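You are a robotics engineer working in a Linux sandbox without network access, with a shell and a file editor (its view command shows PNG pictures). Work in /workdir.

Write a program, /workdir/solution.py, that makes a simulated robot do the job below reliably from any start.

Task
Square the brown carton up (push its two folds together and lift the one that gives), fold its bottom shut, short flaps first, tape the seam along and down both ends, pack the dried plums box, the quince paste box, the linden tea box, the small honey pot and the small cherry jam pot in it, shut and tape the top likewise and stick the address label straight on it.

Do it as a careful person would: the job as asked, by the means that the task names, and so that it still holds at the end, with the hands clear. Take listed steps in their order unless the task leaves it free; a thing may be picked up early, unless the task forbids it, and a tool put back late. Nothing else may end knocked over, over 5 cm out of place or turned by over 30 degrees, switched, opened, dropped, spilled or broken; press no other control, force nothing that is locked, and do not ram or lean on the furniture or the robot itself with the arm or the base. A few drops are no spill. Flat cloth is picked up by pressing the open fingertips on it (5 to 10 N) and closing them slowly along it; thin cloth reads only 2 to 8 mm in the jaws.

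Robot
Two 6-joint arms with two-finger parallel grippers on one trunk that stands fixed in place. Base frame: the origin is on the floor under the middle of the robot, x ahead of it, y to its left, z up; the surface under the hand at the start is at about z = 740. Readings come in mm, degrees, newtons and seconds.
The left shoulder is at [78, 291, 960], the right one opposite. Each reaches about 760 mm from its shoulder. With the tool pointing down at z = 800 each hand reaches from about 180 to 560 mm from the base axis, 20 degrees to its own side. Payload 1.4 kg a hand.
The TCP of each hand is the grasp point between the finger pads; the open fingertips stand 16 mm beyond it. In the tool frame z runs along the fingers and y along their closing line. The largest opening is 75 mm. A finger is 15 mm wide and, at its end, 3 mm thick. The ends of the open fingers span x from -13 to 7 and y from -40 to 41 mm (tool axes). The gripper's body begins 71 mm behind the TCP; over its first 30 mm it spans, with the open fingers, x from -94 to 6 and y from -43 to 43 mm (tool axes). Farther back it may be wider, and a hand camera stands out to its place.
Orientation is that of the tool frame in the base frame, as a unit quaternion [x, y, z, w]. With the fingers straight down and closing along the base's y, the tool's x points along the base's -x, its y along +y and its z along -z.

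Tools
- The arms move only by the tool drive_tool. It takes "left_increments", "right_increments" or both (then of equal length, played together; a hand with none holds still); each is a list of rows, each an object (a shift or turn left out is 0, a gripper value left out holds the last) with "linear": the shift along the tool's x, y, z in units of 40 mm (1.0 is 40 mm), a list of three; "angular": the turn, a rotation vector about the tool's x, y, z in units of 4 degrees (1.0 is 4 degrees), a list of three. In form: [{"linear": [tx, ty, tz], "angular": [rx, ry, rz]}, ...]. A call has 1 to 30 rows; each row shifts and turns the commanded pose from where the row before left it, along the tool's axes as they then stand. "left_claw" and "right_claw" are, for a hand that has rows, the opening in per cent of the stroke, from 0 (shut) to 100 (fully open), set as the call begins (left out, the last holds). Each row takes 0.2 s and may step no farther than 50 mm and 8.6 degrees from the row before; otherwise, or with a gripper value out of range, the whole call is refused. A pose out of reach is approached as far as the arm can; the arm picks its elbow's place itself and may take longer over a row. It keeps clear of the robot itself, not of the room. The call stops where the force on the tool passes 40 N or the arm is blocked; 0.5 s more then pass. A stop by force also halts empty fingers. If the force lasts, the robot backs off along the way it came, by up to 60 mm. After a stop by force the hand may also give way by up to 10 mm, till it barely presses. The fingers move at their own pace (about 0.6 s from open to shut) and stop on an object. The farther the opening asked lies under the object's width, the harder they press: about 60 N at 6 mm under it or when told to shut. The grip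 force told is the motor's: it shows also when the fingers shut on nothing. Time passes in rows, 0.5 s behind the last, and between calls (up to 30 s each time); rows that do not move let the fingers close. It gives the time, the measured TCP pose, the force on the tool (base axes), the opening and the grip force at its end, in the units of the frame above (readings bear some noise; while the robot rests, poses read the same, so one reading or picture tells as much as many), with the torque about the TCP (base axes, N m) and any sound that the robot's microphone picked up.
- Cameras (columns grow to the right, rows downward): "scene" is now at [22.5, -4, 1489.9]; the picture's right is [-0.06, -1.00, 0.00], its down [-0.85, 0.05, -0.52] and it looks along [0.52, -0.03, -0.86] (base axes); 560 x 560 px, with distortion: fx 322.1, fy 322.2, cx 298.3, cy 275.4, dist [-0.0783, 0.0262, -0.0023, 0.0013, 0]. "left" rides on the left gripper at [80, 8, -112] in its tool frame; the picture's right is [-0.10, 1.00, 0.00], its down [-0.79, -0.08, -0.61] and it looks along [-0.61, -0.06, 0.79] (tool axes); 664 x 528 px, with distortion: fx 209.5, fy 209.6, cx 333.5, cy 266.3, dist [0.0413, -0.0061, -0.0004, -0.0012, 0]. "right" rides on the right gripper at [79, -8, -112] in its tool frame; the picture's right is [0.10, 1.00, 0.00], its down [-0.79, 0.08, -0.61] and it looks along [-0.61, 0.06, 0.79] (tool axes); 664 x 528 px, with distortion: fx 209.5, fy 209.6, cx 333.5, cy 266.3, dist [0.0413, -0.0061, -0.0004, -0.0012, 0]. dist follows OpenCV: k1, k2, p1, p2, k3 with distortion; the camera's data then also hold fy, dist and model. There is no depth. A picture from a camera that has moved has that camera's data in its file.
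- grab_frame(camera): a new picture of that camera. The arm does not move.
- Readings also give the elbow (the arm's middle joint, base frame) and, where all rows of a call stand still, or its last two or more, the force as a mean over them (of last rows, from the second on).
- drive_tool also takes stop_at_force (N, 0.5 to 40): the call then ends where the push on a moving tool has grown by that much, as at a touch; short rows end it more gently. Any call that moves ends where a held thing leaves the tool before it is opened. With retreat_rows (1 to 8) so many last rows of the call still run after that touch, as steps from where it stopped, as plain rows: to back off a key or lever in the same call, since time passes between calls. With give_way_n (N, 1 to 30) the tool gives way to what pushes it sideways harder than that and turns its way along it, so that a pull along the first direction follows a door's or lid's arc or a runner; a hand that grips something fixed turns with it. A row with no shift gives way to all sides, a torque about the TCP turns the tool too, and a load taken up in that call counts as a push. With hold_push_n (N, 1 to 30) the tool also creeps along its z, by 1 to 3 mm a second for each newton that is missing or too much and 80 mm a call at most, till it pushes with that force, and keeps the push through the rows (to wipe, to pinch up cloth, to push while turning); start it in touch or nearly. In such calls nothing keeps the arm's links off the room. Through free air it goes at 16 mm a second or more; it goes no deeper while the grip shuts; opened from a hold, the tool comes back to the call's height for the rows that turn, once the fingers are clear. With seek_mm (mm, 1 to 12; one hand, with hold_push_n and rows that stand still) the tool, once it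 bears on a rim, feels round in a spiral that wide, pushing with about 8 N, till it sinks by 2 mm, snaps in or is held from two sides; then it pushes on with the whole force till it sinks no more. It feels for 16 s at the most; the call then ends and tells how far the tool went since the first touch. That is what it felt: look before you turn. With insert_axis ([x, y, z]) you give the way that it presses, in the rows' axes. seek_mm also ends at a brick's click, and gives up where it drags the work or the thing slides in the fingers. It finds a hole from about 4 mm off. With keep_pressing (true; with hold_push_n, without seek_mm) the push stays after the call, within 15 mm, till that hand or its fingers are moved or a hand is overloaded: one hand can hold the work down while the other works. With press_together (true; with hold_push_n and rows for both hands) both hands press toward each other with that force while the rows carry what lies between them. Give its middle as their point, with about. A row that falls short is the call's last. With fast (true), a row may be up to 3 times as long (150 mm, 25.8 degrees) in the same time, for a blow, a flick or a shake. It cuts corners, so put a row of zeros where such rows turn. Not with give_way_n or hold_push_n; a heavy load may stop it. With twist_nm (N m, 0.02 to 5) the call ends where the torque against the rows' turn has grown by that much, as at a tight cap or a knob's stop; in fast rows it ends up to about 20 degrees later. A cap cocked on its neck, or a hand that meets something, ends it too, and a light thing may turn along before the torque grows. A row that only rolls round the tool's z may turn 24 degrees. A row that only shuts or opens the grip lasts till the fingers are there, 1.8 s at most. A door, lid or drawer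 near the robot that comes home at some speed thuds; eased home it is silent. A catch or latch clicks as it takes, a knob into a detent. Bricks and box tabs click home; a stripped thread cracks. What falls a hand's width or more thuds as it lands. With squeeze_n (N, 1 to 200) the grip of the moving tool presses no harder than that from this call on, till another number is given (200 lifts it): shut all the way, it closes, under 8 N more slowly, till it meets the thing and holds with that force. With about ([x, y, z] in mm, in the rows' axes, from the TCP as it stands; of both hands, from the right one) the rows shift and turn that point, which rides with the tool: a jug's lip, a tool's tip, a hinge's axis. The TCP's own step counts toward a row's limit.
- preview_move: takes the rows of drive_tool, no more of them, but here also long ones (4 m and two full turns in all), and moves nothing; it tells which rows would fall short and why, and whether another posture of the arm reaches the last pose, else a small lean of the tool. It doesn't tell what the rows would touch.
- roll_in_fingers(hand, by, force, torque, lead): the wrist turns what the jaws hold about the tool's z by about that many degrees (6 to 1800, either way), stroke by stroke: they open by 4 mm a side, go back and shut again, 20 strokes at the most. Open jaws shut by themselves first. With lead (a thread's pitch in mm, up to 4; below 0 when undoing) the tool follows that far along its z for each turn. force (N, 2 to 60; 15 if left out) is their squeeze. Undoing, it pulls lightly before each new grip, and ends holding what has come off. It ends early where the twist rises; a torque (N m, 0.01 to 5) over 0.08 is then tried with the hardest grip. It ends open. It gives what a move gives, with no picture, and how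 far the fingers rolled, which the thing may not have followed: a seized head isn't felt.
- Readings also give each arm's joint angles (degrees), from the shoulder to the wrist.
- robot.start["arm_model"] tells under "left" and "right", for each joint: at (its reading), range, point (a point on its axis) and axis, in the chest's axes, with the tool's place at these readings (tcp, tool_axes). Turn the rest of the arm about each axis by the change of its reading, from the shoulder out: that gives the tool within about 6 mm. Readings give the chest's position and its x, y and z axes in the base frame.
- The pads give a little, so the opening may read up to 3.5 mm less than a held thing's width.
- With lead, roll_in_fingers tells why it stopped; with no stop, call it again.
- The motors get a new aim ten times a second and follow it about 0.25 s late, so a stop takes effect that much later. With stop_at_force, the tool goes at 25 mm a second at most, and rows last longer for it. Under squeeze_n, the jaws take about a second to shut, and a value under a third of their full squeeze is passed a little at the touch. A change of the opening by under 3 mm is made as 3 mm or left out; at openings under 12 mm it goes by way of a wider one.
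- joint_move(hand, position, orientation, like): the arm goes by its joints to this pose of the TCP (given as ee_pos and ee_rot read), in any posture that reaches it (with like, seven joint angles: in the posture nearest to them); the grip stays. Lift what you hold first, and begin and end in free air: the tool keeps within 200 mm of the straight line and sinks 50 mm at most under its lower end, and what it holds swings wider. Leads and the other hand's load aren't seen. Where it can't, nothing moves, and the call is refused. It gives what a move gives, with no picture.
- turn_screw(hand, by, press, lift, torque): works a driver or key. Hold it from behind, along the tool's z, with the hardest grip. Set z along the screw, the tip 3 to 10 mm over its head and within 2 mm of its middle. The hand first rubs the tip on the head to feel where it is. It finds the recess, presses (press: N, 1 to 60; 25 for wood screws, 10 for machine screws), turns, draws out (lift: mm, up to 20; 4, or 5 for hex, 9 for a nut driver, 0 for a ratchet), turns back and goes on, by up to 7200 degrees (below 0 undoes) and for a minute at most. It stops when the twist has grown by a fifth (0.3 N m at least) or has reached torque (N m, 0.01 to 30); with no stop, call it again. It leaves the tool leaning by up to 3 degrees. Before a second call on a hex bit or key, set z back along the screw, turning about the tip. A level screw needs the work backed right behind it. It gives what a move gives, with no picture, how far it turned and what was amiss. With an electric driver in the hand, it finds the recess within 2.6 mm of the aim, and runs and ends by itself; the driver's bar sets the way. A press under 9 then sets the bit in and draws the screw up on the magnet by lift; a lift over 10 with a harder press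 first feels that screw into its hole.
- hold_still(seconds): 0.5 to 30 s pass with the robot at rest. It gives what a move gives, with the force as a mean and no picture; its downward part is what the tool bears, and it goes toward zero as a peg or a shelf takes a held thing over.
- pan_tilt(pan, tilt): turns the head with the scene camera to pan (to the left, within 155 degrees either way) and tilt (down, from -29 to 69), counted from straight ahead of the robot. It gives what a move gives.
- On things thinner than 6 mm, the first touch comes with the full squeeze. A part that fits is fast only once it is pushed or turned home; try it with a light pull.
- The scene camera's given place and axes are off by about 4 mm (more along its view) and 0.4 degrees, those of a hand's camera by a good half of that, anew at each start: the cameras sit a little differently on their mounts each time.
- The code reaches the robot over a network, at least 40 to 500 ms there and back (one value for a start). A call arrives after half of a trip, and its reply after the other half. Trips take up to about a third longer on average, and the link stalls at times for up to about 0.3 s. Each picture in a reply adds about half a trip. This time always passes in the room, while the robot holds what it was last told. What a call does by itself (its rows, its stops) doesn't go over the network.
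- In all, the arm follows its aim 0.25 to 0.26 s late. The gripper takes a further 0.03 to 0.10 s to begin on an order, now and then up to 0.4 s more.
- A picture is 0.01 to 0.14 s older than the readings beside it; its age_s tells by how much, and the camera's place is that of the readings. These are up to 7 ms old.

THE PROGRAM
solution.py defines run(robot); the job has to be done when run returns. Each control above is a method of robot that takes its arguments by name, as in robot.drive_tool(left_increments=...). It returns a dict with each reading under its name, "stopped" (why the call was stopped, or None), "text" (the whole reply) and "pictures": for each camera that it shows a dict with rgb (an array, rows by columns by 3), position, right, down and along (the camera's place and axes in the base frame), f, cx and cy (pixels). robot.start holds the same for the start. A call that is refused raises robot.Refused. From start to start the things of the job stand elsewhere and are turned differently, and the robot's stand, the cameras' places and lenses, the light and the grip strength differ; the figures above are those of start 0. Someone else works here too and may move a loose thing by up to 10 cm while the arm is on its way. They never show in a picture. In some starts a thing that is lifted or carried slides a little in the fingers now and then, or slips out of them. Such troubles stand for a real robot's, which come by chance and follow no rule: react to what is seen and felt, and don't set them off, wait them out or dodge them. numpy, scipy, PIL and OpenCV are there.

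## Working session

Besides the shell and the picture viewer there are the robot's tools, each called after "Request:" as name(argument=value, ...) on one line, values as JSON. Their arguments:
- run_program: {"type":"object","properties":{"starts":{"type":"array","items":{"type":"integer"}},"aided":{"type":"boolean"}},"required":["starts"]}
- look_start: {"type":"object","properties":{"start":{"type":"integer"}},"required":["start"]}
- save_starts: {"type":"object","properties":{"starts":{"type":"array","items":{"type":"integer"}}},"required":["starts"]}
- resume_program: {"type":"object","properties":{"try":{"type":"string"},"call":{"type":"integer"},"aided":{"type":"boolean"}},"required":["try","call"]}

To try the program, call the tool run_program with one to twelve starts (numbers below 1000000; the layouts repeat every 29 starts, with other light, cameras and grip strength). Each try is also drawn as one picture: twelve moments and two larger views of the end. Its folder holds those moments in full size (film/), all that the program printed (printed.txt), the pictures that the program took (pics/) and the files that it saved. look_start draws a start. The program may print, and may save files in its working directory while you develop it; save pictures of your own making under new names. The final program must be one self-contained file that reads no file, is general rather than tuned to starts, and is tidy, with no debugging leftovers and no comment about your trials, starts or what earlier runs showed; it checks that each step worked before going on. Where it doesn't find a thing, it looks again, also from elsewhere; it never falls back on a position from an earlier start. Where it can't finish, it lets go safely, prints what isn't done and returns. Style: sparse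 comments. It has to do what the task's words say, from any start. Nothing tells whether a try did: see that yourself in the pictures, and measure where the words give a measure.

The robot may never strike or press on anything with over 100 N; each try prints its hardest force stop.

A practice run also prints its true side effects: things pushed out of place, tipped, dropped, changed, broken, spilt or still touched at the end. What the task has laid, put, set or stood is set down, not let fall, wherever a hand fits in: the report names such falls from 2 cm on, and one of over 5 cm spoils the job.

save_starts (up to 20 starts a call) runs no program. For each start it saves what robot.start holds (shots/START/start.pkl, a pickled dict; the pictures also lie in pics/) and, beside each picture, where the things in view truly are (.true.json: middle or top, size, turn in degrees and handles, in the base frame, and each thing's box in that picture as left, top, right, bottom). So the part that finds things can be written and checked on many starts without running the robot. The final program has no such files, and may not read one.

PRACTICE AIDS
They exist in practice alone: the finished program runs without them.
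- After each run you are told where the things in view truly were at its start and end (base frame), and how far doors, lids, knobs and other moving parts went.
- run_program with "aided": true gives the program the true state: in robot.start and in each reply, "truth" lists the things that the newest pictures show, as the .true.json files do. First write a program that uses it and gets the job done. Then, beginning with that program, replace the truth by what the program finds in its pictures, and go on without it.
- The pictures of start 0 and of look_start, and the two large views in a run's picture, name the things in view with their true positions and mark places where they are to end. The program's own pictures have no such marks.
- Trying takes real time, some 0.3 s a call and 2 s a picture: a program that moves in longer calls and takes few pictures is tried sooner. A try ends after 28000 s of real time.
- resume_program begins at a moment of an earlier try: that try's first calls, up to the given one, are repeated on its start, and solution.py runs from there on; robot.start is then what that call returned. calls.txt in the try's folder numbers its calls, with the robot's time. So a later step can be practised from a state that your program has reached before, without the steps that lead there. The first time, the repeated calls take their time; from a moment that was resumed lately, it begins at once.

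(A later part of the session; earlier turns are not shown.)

Request:
run_program(starts=[12,41], aided=true)

```text
start 12: the program ran to its end; ended at 202 s after 185 calls; force stops 0; side effects: none; picture: runs/005_start12/film.png
truly, at the start (base frame, mm): brown carton middle [440.0, 25.0, 742.0], turned -90.0 degrees; dried plums box middle [327.0, 244.0, 758.0], turned 77.0 degrees; brown carton inside top [395.0, 25.0, 818.0], turned -90.0 degrees; quince paste box middle [357.0, 420.0, 754.0], turned -6.0 degrees; linden tea box middle [530.0, 435.0, 760.0], turned -176.0 degrees; small honey pot middle [483.0, -488.0, 761.0], turned 83.0 degrees; small cherry jam pot middle [563.0, -473.0, 761.0], turned 130.0 degrees; address label middle [550.0, 240.0, 815.0], turned -90.0 degrees; red tape gun middle [456.0, -341.0, 769.0], turned 2.0 degrees; brown carton left bottom flap middle [355.0, 60.0, 748.0], turned to 0.0 degrees (shut 90.0, open 0.0); brown carton front bottom flap middle [351.0, 25.0, 742.0], turned to 0.0 degrees (shut 90.0, open 0.0); brown carton left wall middle [440.0, 60.0, 748.0], turned to 2.0 degrees (shut 90.0, open 0.0); brown carton right bottom flap middle [355.0, -160.0, 744.0], turned to -0.0 degrees (shut 90.0, open 0.0); brown carton left top flap middle [525.0, 60.0, 748.0], turned to 0.0 degrees (shut 90.0, open 0.0); brown carton back bottom flap middle [351.0, -125.0, 751.0], turned to 0.0 degrees (shut 90.0, open 0.0); label feeder middle [576.0, 240.0, 777.0], turned -90.0 degrees
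truly, at the end (base frame, mm): brown carton middle [440.0, 25.0, 742.0], turned -90.0 degrees; dried plums box middle [327.0, 244.0, 758.0], turned 77.0 degrees; brown carton inside top [395.0, 25.0, 818.0], turned -90.0 degrees; quince paste box middle [357.0, 420.0, 754.0], turned -6.0 degrees; linden tea box middle [530.0, 435.0, 760.0], turned -176.0 degrees; small honey pot middle [483.0, -488.0, 761.0], turned 83.0 degrees; small cherry jam pot middle [563.0, -473.0, 761.0], turned 130.0 degrees; address label middle [550.0, 240.0, 815.0], turned -90.0 degrees; red tape gun middle [456.0, -341.0, 769.0], turned 2.0 degrees; brown carton right bottom flap middle [355.0, -160.0, 744.0], turned to -0.0 degrees (shut 90.0, open 0.0); brown carton right wall middle [440.0, -160.0, 744.0], turned to 2.0 degrees (shut 90.0, open 0.0); brown carton back bottom flap middle [351.0, -125.0, 751.0], turned to 0.0 degrees (shut 90.0, open 0.0); label feeder middle [576.0, 240.0, 777.0], turned -90.0 degrees; brown carton back wall middle [440.0, -125.0, 751.0], turned to 178.0 degrees (shut 90.0, open 0.0)
truly, parts that move: brown carton left bottom flap turns from 90 (shut) to 0 (open) degrees: 0 at the start, 0 to 0 on the way, 0 at the end; brown carton front bottom flap turns from 90 (shut) to 0 (open) degrees: 0 at the start, 0 to 0 on the way, 0 at the end; brown carton left wall turns from 90 (shut) to 0 (open) degrees: 2 at the start, 2 to 2 on the way, 2 at the end; brown carton right bottom flap turns from 90 (shut) to 0 (open) degrees: -0 at the start, -0 to -0 on the way, -0 at the end; brown carton left top flap turns from 90 (shut) to 0 (open) degrees: 0 at the start, 0 to 0 on the way, 0 at the end; brown carton back bottom flap turns from 90 (shut) to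 0 (open) degrees: 0 at the start, 0 to 0 on the way, 0 at the end; brown carton right wall turns from 90 (shut) to 0 (open) degrees: 2 at the start, 2 to 2 on the way, 2 at the end; brown carton back wall turns from 90 (shut) to 0 (open) degrees: 178 at the start, 178 to 178 on the way, 178 at the end
[-2.  -8.1 -3.1] 136.7
right [ 46.7  -9.3 117.2  47.1  87.  -54.3] [ 0.3  0.3  0.6 -1.9  1.7 -4. ] [ 0.3  0.3  0.6 -0.6  0.6 -0.8] [ 8.8  1.6 -0.5] 139.9
right [ 40.8   7.8 116.6  12.7 105.2 -19.5] [ 0.1 -0.3  0.7  4.1 -2.3 -3.7] [ 0.1 -0.3  0.6  1.2 -0.8 -0.5] [-14.9  -7.5 -11.5] 142.9
right [ 30.8  -3.2 134.9   9.1  80.4  10.5] [ 0.1  1.  -0.7  1.6  3.  -3.2] [ 0.1  0.9 -0.7  0.8  0.9 -0.6] [  3.5 -10.   -6.3] 146.1
right [ 48.6   0.4 124.1  20.6  95.6  13.4] [-0.  -1.   0.7 -2.4 -2.2 -0.7] [ 0.1 -0.7  0.7 -0.8 -0.5 -0.3] [-0.7  8.4  6. ] 149.2
right [ 50.4  -0.8 134.7  -7.4 104.5  37.9] [-0.3  0.5 -0.6  3.9 -1.8 -3.1] [-0.3  0.5 -0.6  0.6 -1.  -0.8] [ -6.8  -7.2 -11.5] 152.4
right [ 40.1  17.  112.8  20.4 114.4  71.4] [-0.  -0.9  1.2 -3.2 -1.3 -3.2] [-0.1 -0.9  1.1 -0.9 -0.8 -0.5] [1.3 5.1 4.4] 155.6
right [37.4 20.8 95.2 35.4 95.9 57.5] [ 0.2 -1.3  0.5 -2.8  2.3  1.6] [ 0.2 -1.   0.5 -0.7  0.7  0.5] [11.1  3.1 13. ] 158.7
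right [32.3 28.2 93.7 36.2 84.8 35.4] [-0.  -0.6  1.3 -0.6  2.1  3. ] [-0.  -0.6  1.3 -0.5  0.8  0.7] [ 0.3 -4.4 -2.8] 161.7
right [43.1 22.2 79.5 65.3 91.5 17.8] [ 0.4 -0.1  0.4 -3.8 -1.5  2.4] [ 0.3 -0.1  0.4 -0.7 -0.6  0.5] [ 3.9 16.7  0.2] 164.9
right [25.  28.3 72.3 70.7 72.1 -7.3] [-0.7 -0.9  1.  -1.2  3.1  2.7] [-0.3 -0.8  0.7 -0.3  0.8  0.4] [ 6.  -9.4 -0.8] 168.2
right [11.6 43.9 61.6 67.4 60.7  7.8] [-0.9 -0.2  1.4  0.4  2.5 -2. ] [-0.2 -0.2  0.8  0.4  0.8 -0.6] [ -2.5 -15.4  -8.4] 171.3
right [ 55.2  37.5  76.7  61.3  94.9 -21.9] [ 0.6  1.6 -0.8  0.9 -3.   1.8] [ 0.1  1.5 -0.8  0.6 -0.8  0.4] [-13.    7.2  -8.5] 174.6
right [ 59.   42.8  68.6  59.  129.6 -47. ] [-0.2 -1.5  0.7  0.4 -4.1  2.6] [-0.2 -1.4  0.7  0.4 -1.4  0.5] [-8.6  0.9 -2.3] 177.8
right [ 10.5  60.8  40.1  79.9  47.7 -59.5] [-1.3 -1.1  0.6 -1.6  4.9  1.3] [ 0.1 -1.1  0.4 -0.3  1.1  0.9] [ 10.5 -22.4   0.1] 181.3
right [ 40.4  16.7 118.   -0.  117.6  79. ] [-0.1  1.3 -0.9  2.9 -2.2 -3.7] [-0.1  1.3 -0.5  0.7 -0.8 -0.6] [ -9.2  -0.4 -15.2] 185.2
right [ 37.5  -2.2 128.2  30.1 114.2  79.6] [ 0.2  0.4 -1.1 -2.9  1.  -0.6] [ 0.2  0.4 -0.9 -0.7  0.4 -0.6] [13.5  8.6  9.2] 188.4
right [ 15.5  -1.4 114.6  63.1  84.3  82.1] [ 0.2 -0.7  0.8 -3.4  3.4 -0.7] [-0.  -0.6  0.7 -0.4  0.9 -0.4] [11.8 -6.  -3.6] 191.7
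right [ 46.9  29.3  81.4  83.8 123.6  90. ] [ 0.3 -0.7  0.9 -2.3 -3.6 -1.2] [ 0.3 -0.7  0.5 -0.2 -0.8 -0.6] [-6.2 11.1 -4.1] 195.0
right [ 49.6  13.   92.9  74.4 128.7  84.5] [-0.2  0.  -1.1  1.5 -1.3  0.9] [-0.2  0.  -0.8  0.6 -0.9  0.5] [-2.5  0.6  3.2] 198.2

start 41: the program ran to its end; ended at 178 s after 185 calls; force stops 0; side effects: none; picture: runs/005_start41/film.png
truly, at the start (base frame, mm): dried plums box middle [327.0, 244.0, 758.0], turned 77.0 degrees; brown carton inside top [395.0, 25.0, 818.0], turned -90.0 degrees; quince paste box middle [357.0, 420.0, 754.0], turned -6.0 degrees; linden tea box middle [530.0, 435.0, 760.0], turned -176.0 degrees; small honey pot middle [483.0, -488.0, 761.0], turned 82.0 degrees; small cherry jam pot middle [563.0, -473.0, 761.0], turned 130.0 degrees; address label middle [550.0, 240.0, 815.0], turned -90.0 degrees; brown carton back bottom flap middle [351.0, -125.0, 751.0], turned to 0.0 degrees (shut 90.0, open 0.0); brown carton front bottom flap middle [351.0, 25.0, 742.0], turned to 0.0 degrees (shut 90.0, open 0.0); brown carton left bottom flap middle [355.0, 60.0, 748.0], turned to 0.0 degrees (shut 90.0, open 0.0); brown carton back wall middle [440.0, -125.0, 751.0], turned to 178.0 degrees (shut 90.0, open 0.0); brown carton left wall middle [440.0, 60.0, 748.0], turned to 2.0 degrees (shut 90.0, open 0.0); brown carton back top flap middle [529.0, -125.0, 751.0], turned to 0.0 degrees (shut 90.0, open 0.0); brown carton left top flap middle [525.0, 60.0, 748.0], turned to 0.0 degrees (shut 90.0, open 0.0); brown carton front top flap middle [529.0, 25.0, 742.0], turned to 0.0 degrees (shut 90.0, open 0.0); label feeder middle [576.0, 240.0, 777.0], turned -90.0 degrees
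truly, at the end (base frame, mm): dried plums box middle [327.0, 244.0, 758.0], turned 77.0 degrees; brown carton inside top [395.0, 25.0, 818.0], turned -90.0 degrees; quince paste box middle [357.0, 420.0, 754.0], turned -6.0 degrees; linden tea box middle [530.0, 435.0, 760.0], turned -176.0 degrees; small honey pot middle [483.0, -488.0, 761.0], turned 82.0 degrees; small cherry jam pot middle [563.0, -473.0, 761.0], turned 130.0 degrees; address label middle [550.0, 240.0, 815.0], turned -90.0 degrees; red tape gun middle [455.0, -341.0, 769.0], turned 2.0 degrees; brown carton right bottom flap middle [355.0, -160.0, 744.0], turned to -0.0 degrees (shut 90.0, open 0.0); brown carton right wall middle [440.0, -160.0, 744.0], turned to 2.0 degrees (shut 90.0, open 0.0); brown carton back bottom flap middle [351.0, -125.0, 751.0], turned to 0.0 degrees (shut 90.0, open 0.0); label feeder middle [576.0, 240.0, 777.0], turned -90.0 degrees; brown carton back wall middle [440.0, -125.0, 751.0], turned to 178.0 degrees (shut 90.0, open 0.0)
truly, parts that move: brown carton back bottom flap turns from 90 (shut) to 0 (open) degrees: 0 at the start, 0 to 0 on the way, 0 at the end; brown carton front bottom flap turns from 90 (shut) to 0 (open) degrees: 0 at the start, 0 to 0 on the way, 0 at the end; brown carton left bottom flap turns from 90 (shut) to 0 (open) degrees: 0 at the start, 0 to 0 on the way, 0 at the end; brown carton back wall turns from 90 (shut) to 0 (open) degrees: 178 at the start, 178 to 178 on the way, 178 at the end; brown carton left wall turns from 90 (shut) to 0 (open) degrees: 2 at the start, 2 to 2 on the way, 2 at the end; brown carton back top flap turns from 90 (shut) to 0 (open) degrees: 0 at the start, 0 to 0 on the way, 0 at the end; brown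 carton left top flap turns from 90 (shut) to 0 (open) degrees: 0 at the start, 0 to 0 on the way, 0 at the end; brown carton front top flap turns from 90 (shut) to 0 (open) degrees: 0 at the start, 0 to 0 on the way, 0 at the end
 0.6] [-2.  -7.7 -7.7] 120.1
right [ 50.4  -0.8 134.7  -7.4 104.5  37.9] [ 0.1 -1.  -0.6  2.1 -3.  -3. ] [ 0.2 -0.9 -0.6  0.9 -0.6 -0.6] [-8.   2.6  3. ] 122.9
right [ 40.1  17.  112.8  20.4 114.4  71.4] [-0.  -0.9  1.  -3.1 -1.3 -3.3] [-0.1 -0.8  0.9 -0.6 -0.8 -0.5] [2.1 5.5 4.8] 125.7
right [37.4 20.8 95.2 35.4 95.9 57.5] [ 0.4 -1.4  0.4 -2.8  2.3  1.8] [ 0.3 -0.8  0.4 -0.5  0.7  0.6] [11.2  4.5 13.9] 128.4
right [32.3 28.2 93.7 36.2 84.8 35.4] [ 0.1 -0.6  1.  -0.5  2.1  3. ] [-0.  -0.6  1.  -0.4  0.7  0.7] [ 1.3 -3.5 -1.2] 131.1
right [43.1 22.2 79.5 65.3 91.5 17.8] [ 0.5  0.   0.3 -3.8 -1.5  2.2] [ 0.3  0.   0.3 -0.5 -0.7  0.5] [ 4.6 17.4  0.1] 133.8
right [25.  28.3 72.3 70.7 72.1 -7.3] [-0.7 -1.   1.2 -1.4  3.2  3. ] [-0.2 -1.   1.2 -0.8  0.9  0.6] [ 5.9 -9.7 -0.8] 136.5
right [11.6 43.9 61.6 67.4 60.7  7.8] [-0.9 -0.3  1.4  0.4  2.7 -2.1] [-0.2 -0.3  0.7  0.4  1.1 -0.8] [ -3.  -15.7  -8.8] 139.1
right [ 55.2  37.5  76.7  61.3  94.9 -21.9] [ 0.7  1.7 -1.1  1.  -2.9  2. ] [ 0.   1.6 -0.7  0.6 -0.9  0.4] [-13.    7.7  -8.5] 142.1
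right [ 59.   42.8  68.6  59.  129.6 -47. ] [-0.1 -1.4  0.4  0.7 -4.1  2.9] [-0.1 -1.3  0.4  0.4 -1.1  0.5] [-9.   1.6 -1.9] 145.0
right [ 45.5  29.   68.2  80.4  88.9 -72. ] [-0.5 -0.1  0.1 -1.9  4.3  2.6] [-0.2 -0.1  0.1 -0.3  0.7  0.6] [14.3 -6.4  3.1] 147.8
right [ 32.2  40.6  56.8  58.5  79.6 -86.9] [-0.7 -0.6  1.1  2.3  2.3  2.2] [-0.2 -0.6  0.5  1.   0.7  0.4] [ -6.1 -19.7  -5.9] 150.5
right [ 45.1  36.8  83.   78.  104.1 -95.8] [ 0.4  1.9 -0.2 -1.1 -2.9  1.2] [ 0.3  1.  -0.2 -0.8 -0.8  0.8] [ -6.5   7.5 -15.7] 153.3
right [ 50.4  -5.3 126.   35.2 102.6 -96.9] [-0.5  0.5 -0.7  2.9  0.4  0.3] [-0.3  0.5 -0.7  1.   0.4  0.3] [-2.4 -8.7 -3.1] 156.4
right [ 10.5  60.8  40.1  79.9  47.7 -59.5] [-0.4 -0.7  0.1 -1.   2.5 -1.4] [-0.3 -0.8  0.2 -0.6  0.9 -0.5] [ 7.8 -9.   0.9] 159.8
right [ 40.4  16.7 118.   -0.  117.6  79. ] [ 0.   1.1 -0.5  2.6 -2.4 -3.9] [ 0.   1.1 -0.4  0.5 -0.9 -0.8] [ -9.9  -0.2 -15.3] 163.2
right [ 37.5  -2.2 128.2  30.1 114.2  79.6] [ 0.2  0.2 -1.  -3.1  1.  -0.6] [ 0.2  0.2 -0.6 -0.5  0.6 -0.4] [13.9  8.4  9.5] 166.0
right [ 15.5  -1.4 114.6  63.1  84.3  82.1] [ 0.2 -0.7  0.6 -3.3  3.5 -0.7] [ 0.1 -0.6  0.6 -0.4  0.8 -0.5] [12.2 -5.9 -2.8] 168.8
right [ 46.9  29.3  81.4  83.8 123.6  90. ] [ 0.5 -0.8  1.2 -2.3 -3.6 -1.1] [ 0.3 -0.8  0.9 -0.5 -1.  -0.6] [-7.5 11.7 -4.7] 171.8
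right [ 49.6  13.   92.9  74.4 128.7  84.5] [-0.2  0.  -1.3  1.8 -1.3  1.2] [-0.2  0.  -0.8  0.8 -1.   0.7] [-2.3  0.8  3.7] 174.5
```

```bash
cd /workdir; ls runs/*; head -40 runs/005*/printed.txt | cut -c1-200
```

```text
runs/003_start12:
pics

runs/004_start12:
calls.txt
film
film.png
pics
printed.txt
solution.py

runs/005_start12:
cal.pkl
calls.txt
film
film.png
pics
printed.txt
solution.py

runs/005_start41:
cal.pkl
calls.txt
film
film.png
pics
printed.txt
solution.py
==> runs/005_start12/printed.txt <==
left [ 11.3  33.1  88.   22.6  45.4 -45.9] [ 0.9 -1.   1.   2.6  2.1  1. ] [ 0.3 -1.   0.8  1.   0.9  0.3] [-13.6  -0.6  -5.3] 5.5
left [ 11.   17.8 107.7  23.   37.1 -64.6] [ 0.4  1.  -0.9 -0.1  1.3  2.3] [ 0.4  1.  -0.6 -0.1  0.9  0.7] [ 2.7 -0.8 -3.9] 8.6
left [ 35.8   6.7 117.4  17.8  66.2 -72. ] [ 0.2  0.9 -0.9  1.3 -3.1  1.1] [ 0.2  0.9 -0.9  1.1 -0.5  0.5] [-8.  -7.6 -2.1] 11.9
left [ 30.4   4.5 113.5  23.3  66.3 -59.6] [ 0.2  1.1  0.8 -1.6 -0.4 -2.3] [ 0.1  1.   0.7 -1.  -0.4 -0.4] [ 1.8 -2.8 -8.5] 14.9
left [ 51.   27.5  83.5  47.3 100.5 -55.7] [ 0.3 -0.8  1.1 -2.3 -3.3 -0.9] [ 0.3 -0.8  1.  -0.8 -0.6 -0.6] [ -4.9 -12.3  -0.4] 18.2
left [ 55.5  28.3  70.2  53.  106.6 -61. ] [-0.1 -0.9  0.1 -1.8 -1.5  1.1] [-0.  -0.9  0.1 -0.8 -0.7  0.6] [ 0.2 -6.5  7.6] 21.3
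left [ 59.7  16.8 108.   36.1  99.2 -95. ] [-0.3  1.5 -0.7  2.4  0.8  2.4] [-0.3  1.1 -0.5  0.5  0.6  0.6] [-1.3 10.3 -9.4] 24.6
left [ 25.9  35.4  76.7  43.9  63.3 -64.5] [-1.  -1.3  0.9 -1.9  3.6 -2.4] [-0.  -1.2  0.9 -0.5  0.9 -0.8] [15.1 15.5  6.3] 27.9
left [ 15.4  38.5  74.7  57.   40.1 -26.5] [-0.4 -1.   1.  -1.4  3.2 -3.9] [-0.4 -0.9  0.5 -0.2  1.  -0.8] [ 8.2 10.3 -4.9] 31.1
left [32.  30.4 82.5 38.2 62.8 -1.7] [ 1.   1.2 -0.8  2.2 -3.3 -2.7] [ 0.1  1.  -0.7  0.6 -0.9 -0.5] [-14.8  -7.3  -4. ] 34.3
left [18.4 41.7 54.5 65.9 38.4 10.3] [-0.5 -1.8  1.3 -3.1  2.8 -1.3] [-0.3 -1.   0.5 -0.2  1.  -0.6] [10.5  6.2  1.3] 37.5
left [10.7 40.3 63.2 65.5 56.8 34.2] [-0.5  0.1 -1.  -0.  -2.4 -3. ] [-0.4  0.1 -0.3 -0.  -0.7 -0.5] [ 2.2 -0.4  6.2] 40.6
left [19.3 35.3 66.  76.4 68.4 58.6] [ 0.5  1.3 -0.9 -1.5 -2.  -3. ] [ 0.5  1.2 -0.7 -0.5 -0.6 -0.4] [ 3.4 -9.  -2.7] 43.7
left [ 50.7  59.9  30.9  77.3 102.9  44.2] [ 1.5 -1.2  1.8 -0.3 -3.4  1.3] [ 0.  -1.1  1.  -0.3 -0.8  0.5] [-20.3 -13.    1.9] 47.1
left [ 56.   31.8  72.4  50.9 109.1   9.7] [-0.   0.6 -0.9  2.  -0.9  2.3] [-0.   0.6 -0.8  1.2 -0.6  0.6] [-5.3  1.  -2.6] 50.5
left [ 55.8  30.7  84.2  43.5 112.7  37.3] [-0.   1.5 -0.7  1.9 -1.2 -3.2] [ 0.1  1.4 -0.7  0.7 -0.9 -0.4] [-5.   5.  -9.8] 53.6
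left [ 60.4  37.4  77.5  42.3 122.2  55.8] [-0.2 -1.   0.6  0.9 -2.1 -2.5] [-0.1 -0.9  0.6  0.9 -0.6 -0.4] [-6.6  3.6  1.8] 56.6
left [ 53.4  14.9  90.2  54.3 117.3  61.5] [ 0.  -0.4 -1.8 -1.4  1.5 -0.9] [-0.1 -0.4 -0.8 -0.5  0.8 -0.4] [10.4 -6.7 15.5] 59.8
left [45.5 16.6 89.3 30.4 89.1 69.7] [ 0.  -1.1  0.1  2.7  3.4 -1.3] [ 0.  -1.1  0.1  0.8  0.6 -0.6] [ 0.5 13.7 -0.8] 62.9
left [28.7 16.7 89.1 31.7 65.7 55. ] [-0.5 -0.8  0.4 -0.6  3.4  2. ] [-0.3 -0.8  0.4 -0.6  0.9  0.3] [9.7 8.  1.6] 66.2
left [24.4 28.7 90.5 28.2 57.5 56.5] [ 0.1 -0.1 -0.1  1.5  2.1 -0.5] [ 0.  -0.1 -0.1  0.8  0.9 -0.4] [-0.4  4.5 -4.5] 69.3
left [ 34.3  12.9 108.4  13.1  67.4  38.6] [ 0.2  0.8 -1.4  2.5 -2.   2.1] [ 0.2  0.8 -0.8  1.1 -0.3  0.7] [-7.1 -3.9  1.2] 72.5
left [ 38.6   0.1 123.9  12.2  73.4  44. ] [-0.2  0.7 -0.8  1.  -1.4 -0.9] [-0.2  0.7 -0.6  0.7 -0.8 -0.5] [-1.5 -0.7 -1. ] 75.7
left [ 33.2  -5.7 117.5  25.5  92.   20.9] [ 0.2  0.2  0.8 -2.9 -2.1  3. ] [ 0.2  0.2  0.7 -1.  -0.3  0.6] [  1.  -12.1   1.2] 78.8
left [ 41.7   9.2 117.1  14.2 105.3 -11.5] [-0.1 -0.3  0.7  2.  -2.1  3.4] [-0.1 -0.3  0.7  0.5 -0.8  0.4] [-12.4   0.9  -7.6] 81.9
left [ 46.5   3.6 112.   24.3  95.  -16.1] [-0.   0.5  0.6 -2.6  1.8  1.3] [-0.   0.5  0.5 -0.9  0.5  0.6] [ 7.2 -0.7 -1.9] 84.9
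left [ 58.8  21.7 116.    1.  141.8   8. ] [-0.1 -0.2 -0.4  3.2 -4.6 -2.2] [-0.  -0.2 -0.4  0.8 -0.9 -0.6] [-7.4 -2.2 -7.7] 88.2
left [ 46.1   3.7 113.1  14.8  96.1  68. ] [ 0.1  0.2  0.3 -2.5  3.3 -4.2] [-0.   0.2  0.2 -0.8  0.6 -0.7] [11.2  3.8  1.9] 91.5
left [ 24.7   9.  126.6  16.9  70.   79.9] [-0.1 -0.1 -0.2 -0.   3.4 -1.5] [-0.2 -0.1 -0.2 -0.   0.7 -0.4] [ 6.2  7.1 -3.6] 94.8
left [ 61.   19.5 101.7  12.5 130.3  73.9] [ 0.5 -1.3  0.5  0.3 -4.5  1. ] [ 0.3 -1.1  0.5  0.3 -0.8  0.6] [-13.5  -9.7   3.5] 98.1
right [  2.5  41.8  66.2  74.1  45.3 -37.3] [ 1.  -0.5  0.8 -0.8  2.8  0.7] [ 0.1 -0.5  0.6 -0.3  1.1  0.4] [-2.1  1.3 -4.9] 104.2
right [ -1.3  30.   85.5  67.5  31.3 -37.4] [ 0.2  1.1 -1.2  1.3  2.5  0.6] [ 0.2  1.1 -1.   0.7  1.2  0.5] [-0.9 -3.6 -6.5] 107.5
right [  7.5  19.3  88.5  68.3  37.6 -34.9] [ 0.3 -0.2 -0.8 -0.4 -1.9 -0.5] [ 0.3 -0.2 -0.8 -0.1 -0.7 -0.5] [2.9 5.8 7.7] 110.5
right [ 27.   21.  105.2  40.7  59.7 -53.3] [ 0.3 -0.5 -0.4  3.3 -2.8  2. ] [ 0.3 -0.5 -0.4  0.6 -0.7  0.5] [-16.7   3.9   6.3] 113.8
right [ 21.6  11.2 120.3  27.7  46.  -56.5] [ 0.1  1.1 -0.9  2.4  2.2  1. ] [ 0.1  1.1 -0.9  1.   0.8  0.6] [-2.7 -6.  -7. ] 117.1
right [ -6.8   4.9 131.9  34.   31.3 -94.9] [ 0.2  0.7 -0.5 -1.2  2.5  3.6] [ 0.1  0.7 -0.5 -0.7  1.2  0.8] [ 2.9 -5.2 -7. ] 120.4
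right [  1.4  11.  107.7  77.1  35.9 -76.2] [-0.2 -0.9  0.7 -3.4 -1.5 -2.3] [-0.2 -0.8  0.6 -0.5 -1.  -0.7] [11.6  2.1 -0.2] 123.5
right [ 32.2  40.6  56.8  58.5  79.6 -86.9] [ 0.6 -1.2  0.8  0.9 -2.6  0.9] [ 0.3 -1.   0.4  0.8 -0.7  0.5] [-12.3   7.3   3.4] 127.1
right [ 45.5  29.   68.2  80.4  88.9 -72. ] [ 0.8  0.7 -0.6 -2.4 -2.4 -2.2] [ 0.1  0.4 -0.2 -0.7 -0.8 -0.8] [ 1.7 19.5 -2.7] 130.1
right [ 45.1  36.8  83.   78.  104.1 -95.8] [ 0.3  0.5 -0.6  1.1 -2.4  3.1] [ 0.3  0.4 -0.5  0.5 -0.8  0.8] [-9.2  2.  -2.2] 133.2

==> runs/005_start41/printed.txt <==
left [ 15.4  38.5  74.7  57.   40.1 -26.5] [ 1.1 -0.9  1.1  0.8  2.5 -0.7] [ 0.2 -0.9  1.   0.3  1.2 -0.3] [-8.1  0.1 -3.2] 5.9
left [32.  30.4 82.5 38.2 62.8 -1.7] [ 1.   1.4 -1.1  2.5 -3.4 -3. ] [ 0.2  1.3 -0.6  0.6 -0.4 -0.4] [-14.8  -7.8  -5. ] 8.6
left [ 40.2  15.6 107.2  28.6  81.6  -7.4] [ 0.   1.3 -0.6  2.  -2.   1. ] [ 0.   1.3 -0.4  0.6 -0.6  0.6] [-9.1 -0.9 -7. ] 11.4
left [ 46.5   3.6 112.   24.3  95.  -16.1] [-0.   0.3 -1.2  1.  -2.1  1.6] [-0.   0.3 -0.6  0.8 -0.7  0.6] [-3.3 -5.8  2.4] 14.2
left [ 41.7   9.2 117.1  14.2 105.3 -11.5] [ 0.2 -0.4 -0.4  2.8 -2.1 -1.2] [ 0.1 -0.4 -0.4  0.9 -0.9 -0.5] [-8.8  0.6 -1.2] 16.8
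left [ 33.2  -5.7 117.5  25.5  92.   20.9] [ 0.1 -0.2 -0.6 -2.4  1.8 -3.6] [ 0.1 -0.2 -0.6 -1.   0.3 -0.7] [12.5  0.3 10.4] 19.5
left [ 38.6   0.1 123.9  12.2  73.4  44. ] [-0.  -0.5 -0.3  3.   2.6 -3. ] [-0.  -0.5 -0.3  0.8  0.7 -0.6] [ 0.4 10.9 -5.3] 22.3
left [ 34.3  12.9 108.4  13.1  67.4  38.6] [ 0.2 -0.9  0.8 -0.   1.5  1.1] [ 0.2 -0.9  0.7 -0.   0.8  0.6] [-0.3  2.3  1.1] 25.0
left [24.4 28.7 90.5 28.2 57.5 56.5] [-0.2 -0.9  1.3 -2.4  2.2 -2.3] [-0.2 -0.8  1.  -0.7  0.9 -0.4] [ 6.5  4.8 -1.7] 27.8
left [28.7 16.7 89.1 31.7 65.7 55. ] [ 0.  -0.2  0.3 -1.5 -1.6  0.7] [ 0.  -0.3  0.1 -0.7 -0.5  0.7] [-0.5 -3.9  4.7] 30.6
left [45.5 16.6 89.3 30.4 89.1 69.7] [ 0.6 -0.2 -0.2  0.7 -3.1 -2. ] [ 0.3 -0.2 -0.2  0.7 -0.4 -0.6] [-13.4  -6.    2.5] 33.3
left [ 46.1   3.7 113.1  14.8  96.1  68. ] [-0.1  1.4 -1.2  3.  -1.2  0.7] [-0.   1.2 -0.5  0.7 -0.4  0.6] [-4.5  0.4 -9.5] 36.1
left [ 24.7   9.  126.6  16.9  70.   79.9] [ 0.  -0.4 -0.1 -0.1  3.5 -1.3] [-0.1 -0.4 -0.1 -0.1  0.8 -0.3] [ 6.7  6.7 -2.4] 38.8
left [ 55.8  30.7  84.2  43.5 112.7  37.3] [ 0.5 -1.3  1.  -2.6 -3.1  2.8] [ 0.3 -1.3  1.  -1.1 -0.7  0.5] [ -6.4 -15.8   5.8] 41.8
left [ 60.4  37.4  77.5  42.3 122.2  55.8] [ 0.  -0.9  1.1  0.6 -1.9 -2.6] [ 0.1 -0.9  1.   0.6 -0.7 -0.5] [-7.8  4.2 -0.8] 44.5
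left [ 53.4  14.9  90.2  54.3 117.3  61.5] [ 0.  -0.6 -1.6 -1.8  1.4 -1.1] [-0.1 -0.5 -0.8 -0.7  0.8 -0.7] [10.7 -7.  15.5] 47.2
left [ 61.   19.5 101.7  12.5 130.3  73.9] [-0.  -0.5 -0.5  4.2 -2.1 -1.7] [-0.  -0.5 -0.4  0.7 -0.8 -0.8] [-8.9  6.1 -6. ] 50.2
left [19.3 35.3 66.  76.4 68.4 58.6] [-0.8 -1.3  1.  -3.7  4.4  1.2] [-0.2 -1.1  0.8 -0.4  0.7  0.5] [17.5 11.7 -2.8] 53.3
left [10.7 40.3 63.2 65.5 56.8 34.2] [-0.4 -0.8  1.   1.5  2.5  3.1] [-0.3 -0.8  0.8  0.9  0.9  0.5] [-4.7  7.7 -2. ] 56.0
left [18.4 41.7 54.5 65.9 38.4 10.3] [ 0.4 -1.5  0.4  0.3  2.5  3.1] [ 0.3 -1.4  0.5  0.3  1.   0.8] [-2.9  0.1  5.3] 58.6
left [ 50.7  59.9  30.9  77.3 102.9  44.2] [ 1.7 -0.9  1.1 -1.2 -5.3 -2.5] [-0.1 -0.8  0.2 -0.  -0.7 -0.4] [-22.4 -18.8   2.7] 61.5
left [ 56.   31.8  72.4  50.9 109.1   9.7] [-0.   0.6 -1.2  2.  -1.   2.1] [-0.   0.6 -0.9  0.9 -0.8  0.3] [-4.6  0.  -1.8] 64.5
left [ 58.8  21.7 116.    1.  141.8   8. ] [-0.4  1.6 -0.6  4.  -2.6  0.8] [-0.4  1.1 -0.5  0.9 -1.1  0.5] [ -5.9   5.1 -17.6] 67.5
left [ 51.   27.5  83.5  47.3 100.5 -55.7] [ 0.2 -1.5  0.9 -3.9  3.3  4.3] [ 0.1 -1.   0.9 -0.7  0.8  0.7] [ 9.3 -2.5 13.2] 70.4
left [ 55.5  28.3  70.2  53.  106.6 -61. ] [-0.  -0.9  0.8 -2.1 -1.4  1. ] [ 0.1 -0.8  0.8 -1.  -0.8  0.5] [-0.8 -6.   3.1] 73.1
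left [ 59.7  16.8 108.   36.1  99.2 -95. ] [-0.3  1.6 -0.8  2.4  0.8  2.5] [-0.3  1.3 -0.6  0.6  0.3  0.5] [-0.8 10.1 -9.5] 76.0
left [ 35.8   6.7 117.4  17.8  66.2 -72. ] [-0.   0.6 -0.8  1.8  3.8 -2.1] [-0.1  0.6 -0.6  0.8  0.7 -0.4] [ 6.8 10.  -4.6] 78.8
left [ 30.4   4.5 113.5  23.3  66.3 -59.6] [ 0.3  1.1  0.8 -1.5  0.5 -2.3] [ 0.2  1.   0.8 -0.9  0.5 -0.7] [ 2.8 -0.9 -8.8] 81.4
left [ 11.   17.8 107.7  23.   37.1 -64.6] [-0.3 -0.7  1.6 -0.6  4.   1.2] [-0.2 -0.7  1.4 -0.5  1.1  0.9] [ 0.1 11.8 -9.5] 84.5
left [ 25.9  35.4  76.7  43.9  63.3 -64.5] [ 0.4 -1.1  0.8 -2.3 -2.6  0.3] [ 0.3 -1.1  0.8 -0.5 -0.4  0.3] [ -0.3 -11.4   9.3] 87.4
right [  2.5  41.8  66.2  74.1  45.3 -37.3] [ 1.1 -0.9  1.3 -1.1  2.9  0.9] [ 0.1 -0.9  1.  -0.5  1.1  0.7] [-3.   2.  -3.8] 92.6
right [ -1.3  30.   85.5  67.5  31.3 -37.4] [ 0.1  1.2 -1.   1.4  2.4  0.6] [ 0.1  1.2 -0.8  0.7  1.3  0.5] [-1.4 -4.2 -7.3] 95.3
right [  7.5  19.3  88.5  68.3  37.6 -34.9] [ 0.3  0.  -1.1 -0.1 -1.8 -0.8] [ 0.3 -0.1 -0.5 -0.1 -0.7 -0.6] [3.1 5.5 7.5] 98.0
right [ 27.   21.  105.2  40.7  59.7 -53.3] [ 0.3 -0.6 -0.5  3.4 -2.9  2.2] [ 0.2 -0.6 -0.5  0.5 -0.7  0.5] [-16.5   4.3   7.3] 100.7
right [ 21.6  11.2 120.3  27.7  46.  -56.5] [ 0.3  0.7 -0.4  2.   2.5  1.1] [ 0.2  0.7 -0.4  0.3  1.2  0.7] [-3.4 -6.7 -7.3] 103.3
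right [ -6.8   4.9 131.9  34.   31.3 -94.9] [ 0.1  1.  -0.6 -1.   2.4  3.4] [-0.   0.9 -0.6 -0.2  1.2  0.5] [ 2.9 -5.3 -7.3] 106.1
right [ 46.7  -9.3 117.2  47.1  87.  -54.3] [-0.2  0.5  0.7 -1.3 -3.1 -2.2] [-0.   0.5  0.7 -0.7 -0.6 -0.5] [-2.1  8.1 -4.9] 109.3
right [ 40.8   7.8 116.6  12.7 105.2 -19.5] [-0.  -0.4  0.7  3.7 -2.4 -3.8] [-0.  -0.4  0.7  0.9 -1.  -0.5] [-13.5  -6.4 -10.1] 112.1
right [ 45.4  -6.4 123.   37.9  75.5  -6.7] [-0.   0.2 -1.  -3.   3.4 -1.9] [-0.   0.2 -0.7 -0.5  0.7 -0.5] [20.5  5.1  5.9] 114.8
right [ 48.6   0.4 124.1  20.6  95.6  13.4] [-0.3 -0.6 -0.5  2.7 -2.9 -3. ] [-0.3 -0.6 -0.5  0.7 -0.6 -0.6] [-8.2 -2.8  1.5] 117.4
```

```bash
cd /workdir; cat > dev/cam.py <<'E'
import numpy as np, cv2
def project(c,X,pos=None,Rc=None):
    pos=c['position'] if pos is None else pos
    Rc=np.c_[c['right'],c['down'],c['along']] if Rc is None else Rc
    v=(np.asarray(X,float)-pos)@Rc; z=np.maximum(v[...,2],1e-3); x=v[...,0]/z;y=v[...,1]/z
    k1,k2,p1,p2,k3=c['dist']; r2=np.minimum(x*x+y*y,5.5); d=1+r2*(k1+r2*(k2+r2*k3))
    return np.stack([c['f']*(x*d+2*p1*x*y+p2*(r2+2*x*x))+c['cx'],c['fy']*(y*d+p1*(r2+2*y*y)+2*p2*x*y)+c['cy']],-1),v[...,2]
def ortho(c,x0,x1,y0,y1,z,res=1,pos=None,Rc=None):
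    X,Y=np.meshgrid(np.arange(x1,x0,-res),np.arange(y1,y0,-res),indexing='ij')
    uv,d=project(c,np.stack([X,Y,np.full_like(X,z,dtype=float)],-1),pos,Rc); uv[d<1]=-9
    return cv2.remap(c['rgb'],uv[...,0].astype('f4'),uv[...,1].astype('f4'),cv2.INTER_CUBIC)
E
python3 - <<'E'
import sys,pickle;sys.path.insert(0,'dev')
from cam import *
from PIL import Image
st,log=pickle.load(open('runs/005_start12/cal.pkl','rb'))
ims=[ortho(log[i][2],280,600,-270,170,752,.8) for i in (0,6,16,45)]
Image.fromarray(np.vstack([np.hstack(ims[:2]),np.hstack(ims[2:])])).save('dev/m.png')
E
```

```text
(no output)
```

View /workdir/dev/m.png

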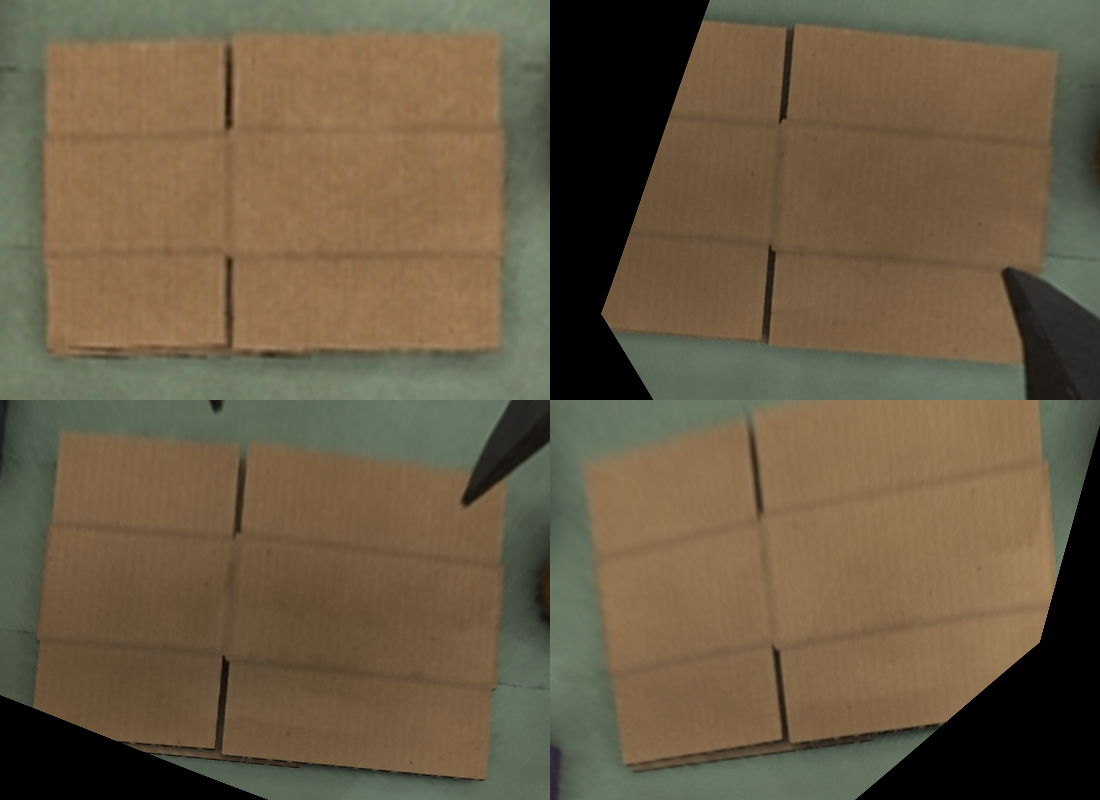

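```bash
cd /workdir; cat > dev/calfit.py <<'E'
import sys,pickle;sys.path.insert(0,'/workdir/dev')
from lib0 import *
from cam import *
from scipy.ndimage import map_coordinates
T=3.5
def flat_boxes():
    B=[]
    def panel(y0,z0,y1,z1,hw,fl):
        d=np.array([0,y1-y0,z1-z0]);L=np.linalg.norm(d);d/=L;A=np.c_[[1,0,0],d,np.cross([1,0,0],d)]
        c=np.array([440,(y0+y1)/2,(z0+z1)/2])
        B.append((c,A,np.array([hw,L/2,T/2])))
        for s in(-1,1): B.append((c+[s*(hw+fl/2),0,0],A,np.array([fl/2,L/2-3,T/2])))
    panel(-85,741.75,135,741.75,50.7,75.5);panel(-235,751,-15,751,50.7,75.5)
    panel(-15,751,135,745.5,47.2,75.5);panel(-235,747,-85,741.75,47.2,75.5)
    return B
def hits(B,o,D,tmax):
    hit=np.zeros(len(D),bool)
    for c,A,h in B:
        oo=(o-c)@A;d=D@A;d=np.where(abs(d)<1e-9,1e-9,d);a=(-h-oo)/d;b=(h-oo)/d
        t0=np.minimum(a,b).max(1);t1=np.maximum(a,b).min(1);hit|=(t0<t1)&(t0<tmax)&(t1>0)
    return hit
def outline(B,o,step=8):
    P=[];Tn=[];N=[]
    for c,A,h in B:
        oo=(o-c)@A
        for k in range(3):
            i,j=(k+1)%3,(k+2)%3
            if h[k]<5: continue
            for si in(-1,1):
                for sj in(-1,1):
                    if (si*oo[i]>h[i])==(sj*oo[j]>h[j]): continue
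                    n=int(2*h[k]/step);t=(np.arange(n)+.5)/n*2-1;e=si*h[i]*A[:,i]+sj*h[j]*A[:,j]
                    p=c+e+np.outer(t*h[k],A[:,k]);m=np.cross(A[:,k],c+e-o);m/=np.linalg.norm(m);m*=np.sign(m@e)
                    P.append(p);Tn.append(np.tile(A[:,k],(n,1)));N.append(np.tile(m,(n,1)))
    P,Tn,N=map(np.vstack,(P,Tn,N))
    ok=~hits(B,o,P+N*.2-o,1e9)&~hits(B,o,P+N*4-o,1e9)&~hits(B,o,P+N*9-o,1e9)
    return P[ok],Tn[ok],N[ok]
def fit(c,B,pos,Rc,show=None):
    im=cv2.GaussianBlur(c['rgb'].astype('f4'),(0,0),.7)
    br=(im[...,0]-im[...,1])/(im[...,0]+im[...,1]+10); lum=im.mean(2)
    for rad in(50,40,30,20,12,8,5,4,3,3):
        P,Tn,N=outline(B,pos);kind=np.zeros(len(P))
        if rad<=8:
            s=np.r_[np.arange(322,382,6),np.arange(498,558,6)];S=np.c_[s,np.full(len(s),-15.),np.full(len(s),752.)]
            P=np.r_[P,S];Tn=np.r_[Tn,np.tile([1,0,0],(len(s),1))];N=np.r_[N,np.tile([0,1,0],(len(s),1))];kind=np.r_[kind,np.ones(len(s))]
        uv,z=project(c,P,pos,Rc);t=project(c,P+Tn,pos,Rc)[0]-uv;n=np.c_[-t[:,1],t[:,0]];n/=np.linalg.norm(n,axis=1,keepdims=True)+1e-9
        n*=np.sign(((project(c,P+N,pos,Rc)[0]-uv)*n).sum(1))[:,None]
        s=np.arange(-rad-3,rad+3.01,.5);Q=uv[:,None]+s[:,None]*n[:,None]
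        pr=map_coordinates(br,[Q[...,1],Q[...,0]],order=1,cval=np.nan);pl=map_coordinates(lum,[Q[...,1],Q[...,0]],order=1,cval=np.nan)
        g=pr[:,4:-8]-pr[:,8:-4];ok=(pr[:,:-12]>.06)&(pr[:,12:]<-.03);g=np.where(ok,g,0)
        g2=(np.minimum(pl[:,:-12],pl[:,12:])*2-pl[:,5:-7]-pl[:,7:-5])/400;g=np.nan_to_num(np.where(kind[:,None]>0,g2,g))
        k=g.argmax(1);gm=g.max(1);w=np.clip(g-gm[:,None]*.6,0,None)*(abs(np.arange(g.shape[1])-k[:,None])<=4)
        d=(w*s[6:-6]).sum(1)/(w.sum(1)+1e-9);ok=(gm>.05)&(z>20)
        P,n,tg=P[ok],n[ok],(uv+n*d[:,None])[ok]
        for it in range(4):
            f=lambda x:((project(c,P,pos+x[:3],Rot.from_rotvec(x[3:]/200).as_matrix()@Rc)[0]-tg)*n).sum(1)
            r=f(np.zeros(6));Jm=np.stack([(f(e*.01)-r)/.01 for e in np.eye(6)],1);w=1/(1+(r/(rad/4))**2)
            H=Jm.T@(Jm*w[:,None]);x=-np.linalg.solve(H+np.diag([1,1,1,.1,.1,.1])*(rad/8)**2*.1,Jm.T@(w*r))
            pos=pos+x[:3];Rc=Rot.from_rotvec(x[3:]/200).as_matrix()@Rc
    return pos,Rc,np.sqrt(np.median(r**2)),len(P),H,(P,n,tg)
if __name__=='__main__':
  for run in sys.argv[1:]:
    st,log=pickle.load(open(run+'/cal.pkl','rb'));B=flat_boxes();out=[]
    for h,r,c,q in log:
        R0=np.c_[c['right'],c['down'],c['along']]
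        pos,Rc,e,n,H,obs=fit(c,B,c['position'],R0)
        c=dict(c);c.pop('rgb');out.append((h,r,c,pos,Rc,e,n,H,obs))
    pickle.dump((st,out),open(run+'/fit.pkl','wb'))
    for h,r,c,pos,Rc,e,n,H,obs in out[::6]:
        R0=np.c_[c['right'],c['down'],c['along']]
        print(h,pos-c['position'],np.degrees(Rot.from_matrix(Rc@R0.T).as_rotvec()),'%.2f'%e,n)
E
python3 dev/calfit.py runs/005_start12 runs/005_start41
```

```text
Traceback (most recent call last):
  File "/workdir/dev/calfit.py", line 63, in <module>
    st,log=pickle.load(open(run+'/cal.pkl','rb'));B=flat_boxes();out=[]
                                                    ~~~~~~~~~~^^
  File "/workdir/dev/calfit.py", line 13, in flat_boxes
    panel(-85,741.75,135,741.75,50.7,75.5);panel(-235,751,-15,751,50.7,75.5)
                                           ~~~~~^^^^^^^^^^^^^^^^^^^^^^^^^^^^
  File "/workdir/dev/calfit.py", line 9, in panel
    d=np.array([0,y1-y0,z1-z0]);L=np.linalg.norm(d);d/=L;A=np.c_[[1,0,0],d,np.cross([1,0,0],d)]
                                                    ^^^^
numpy._core._exceptions._UFuncOutputCastingError: Cannot cast ufunc 'divide' output from dtype('float64') to dtype('int64') with casting rule 'same_kind'
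```

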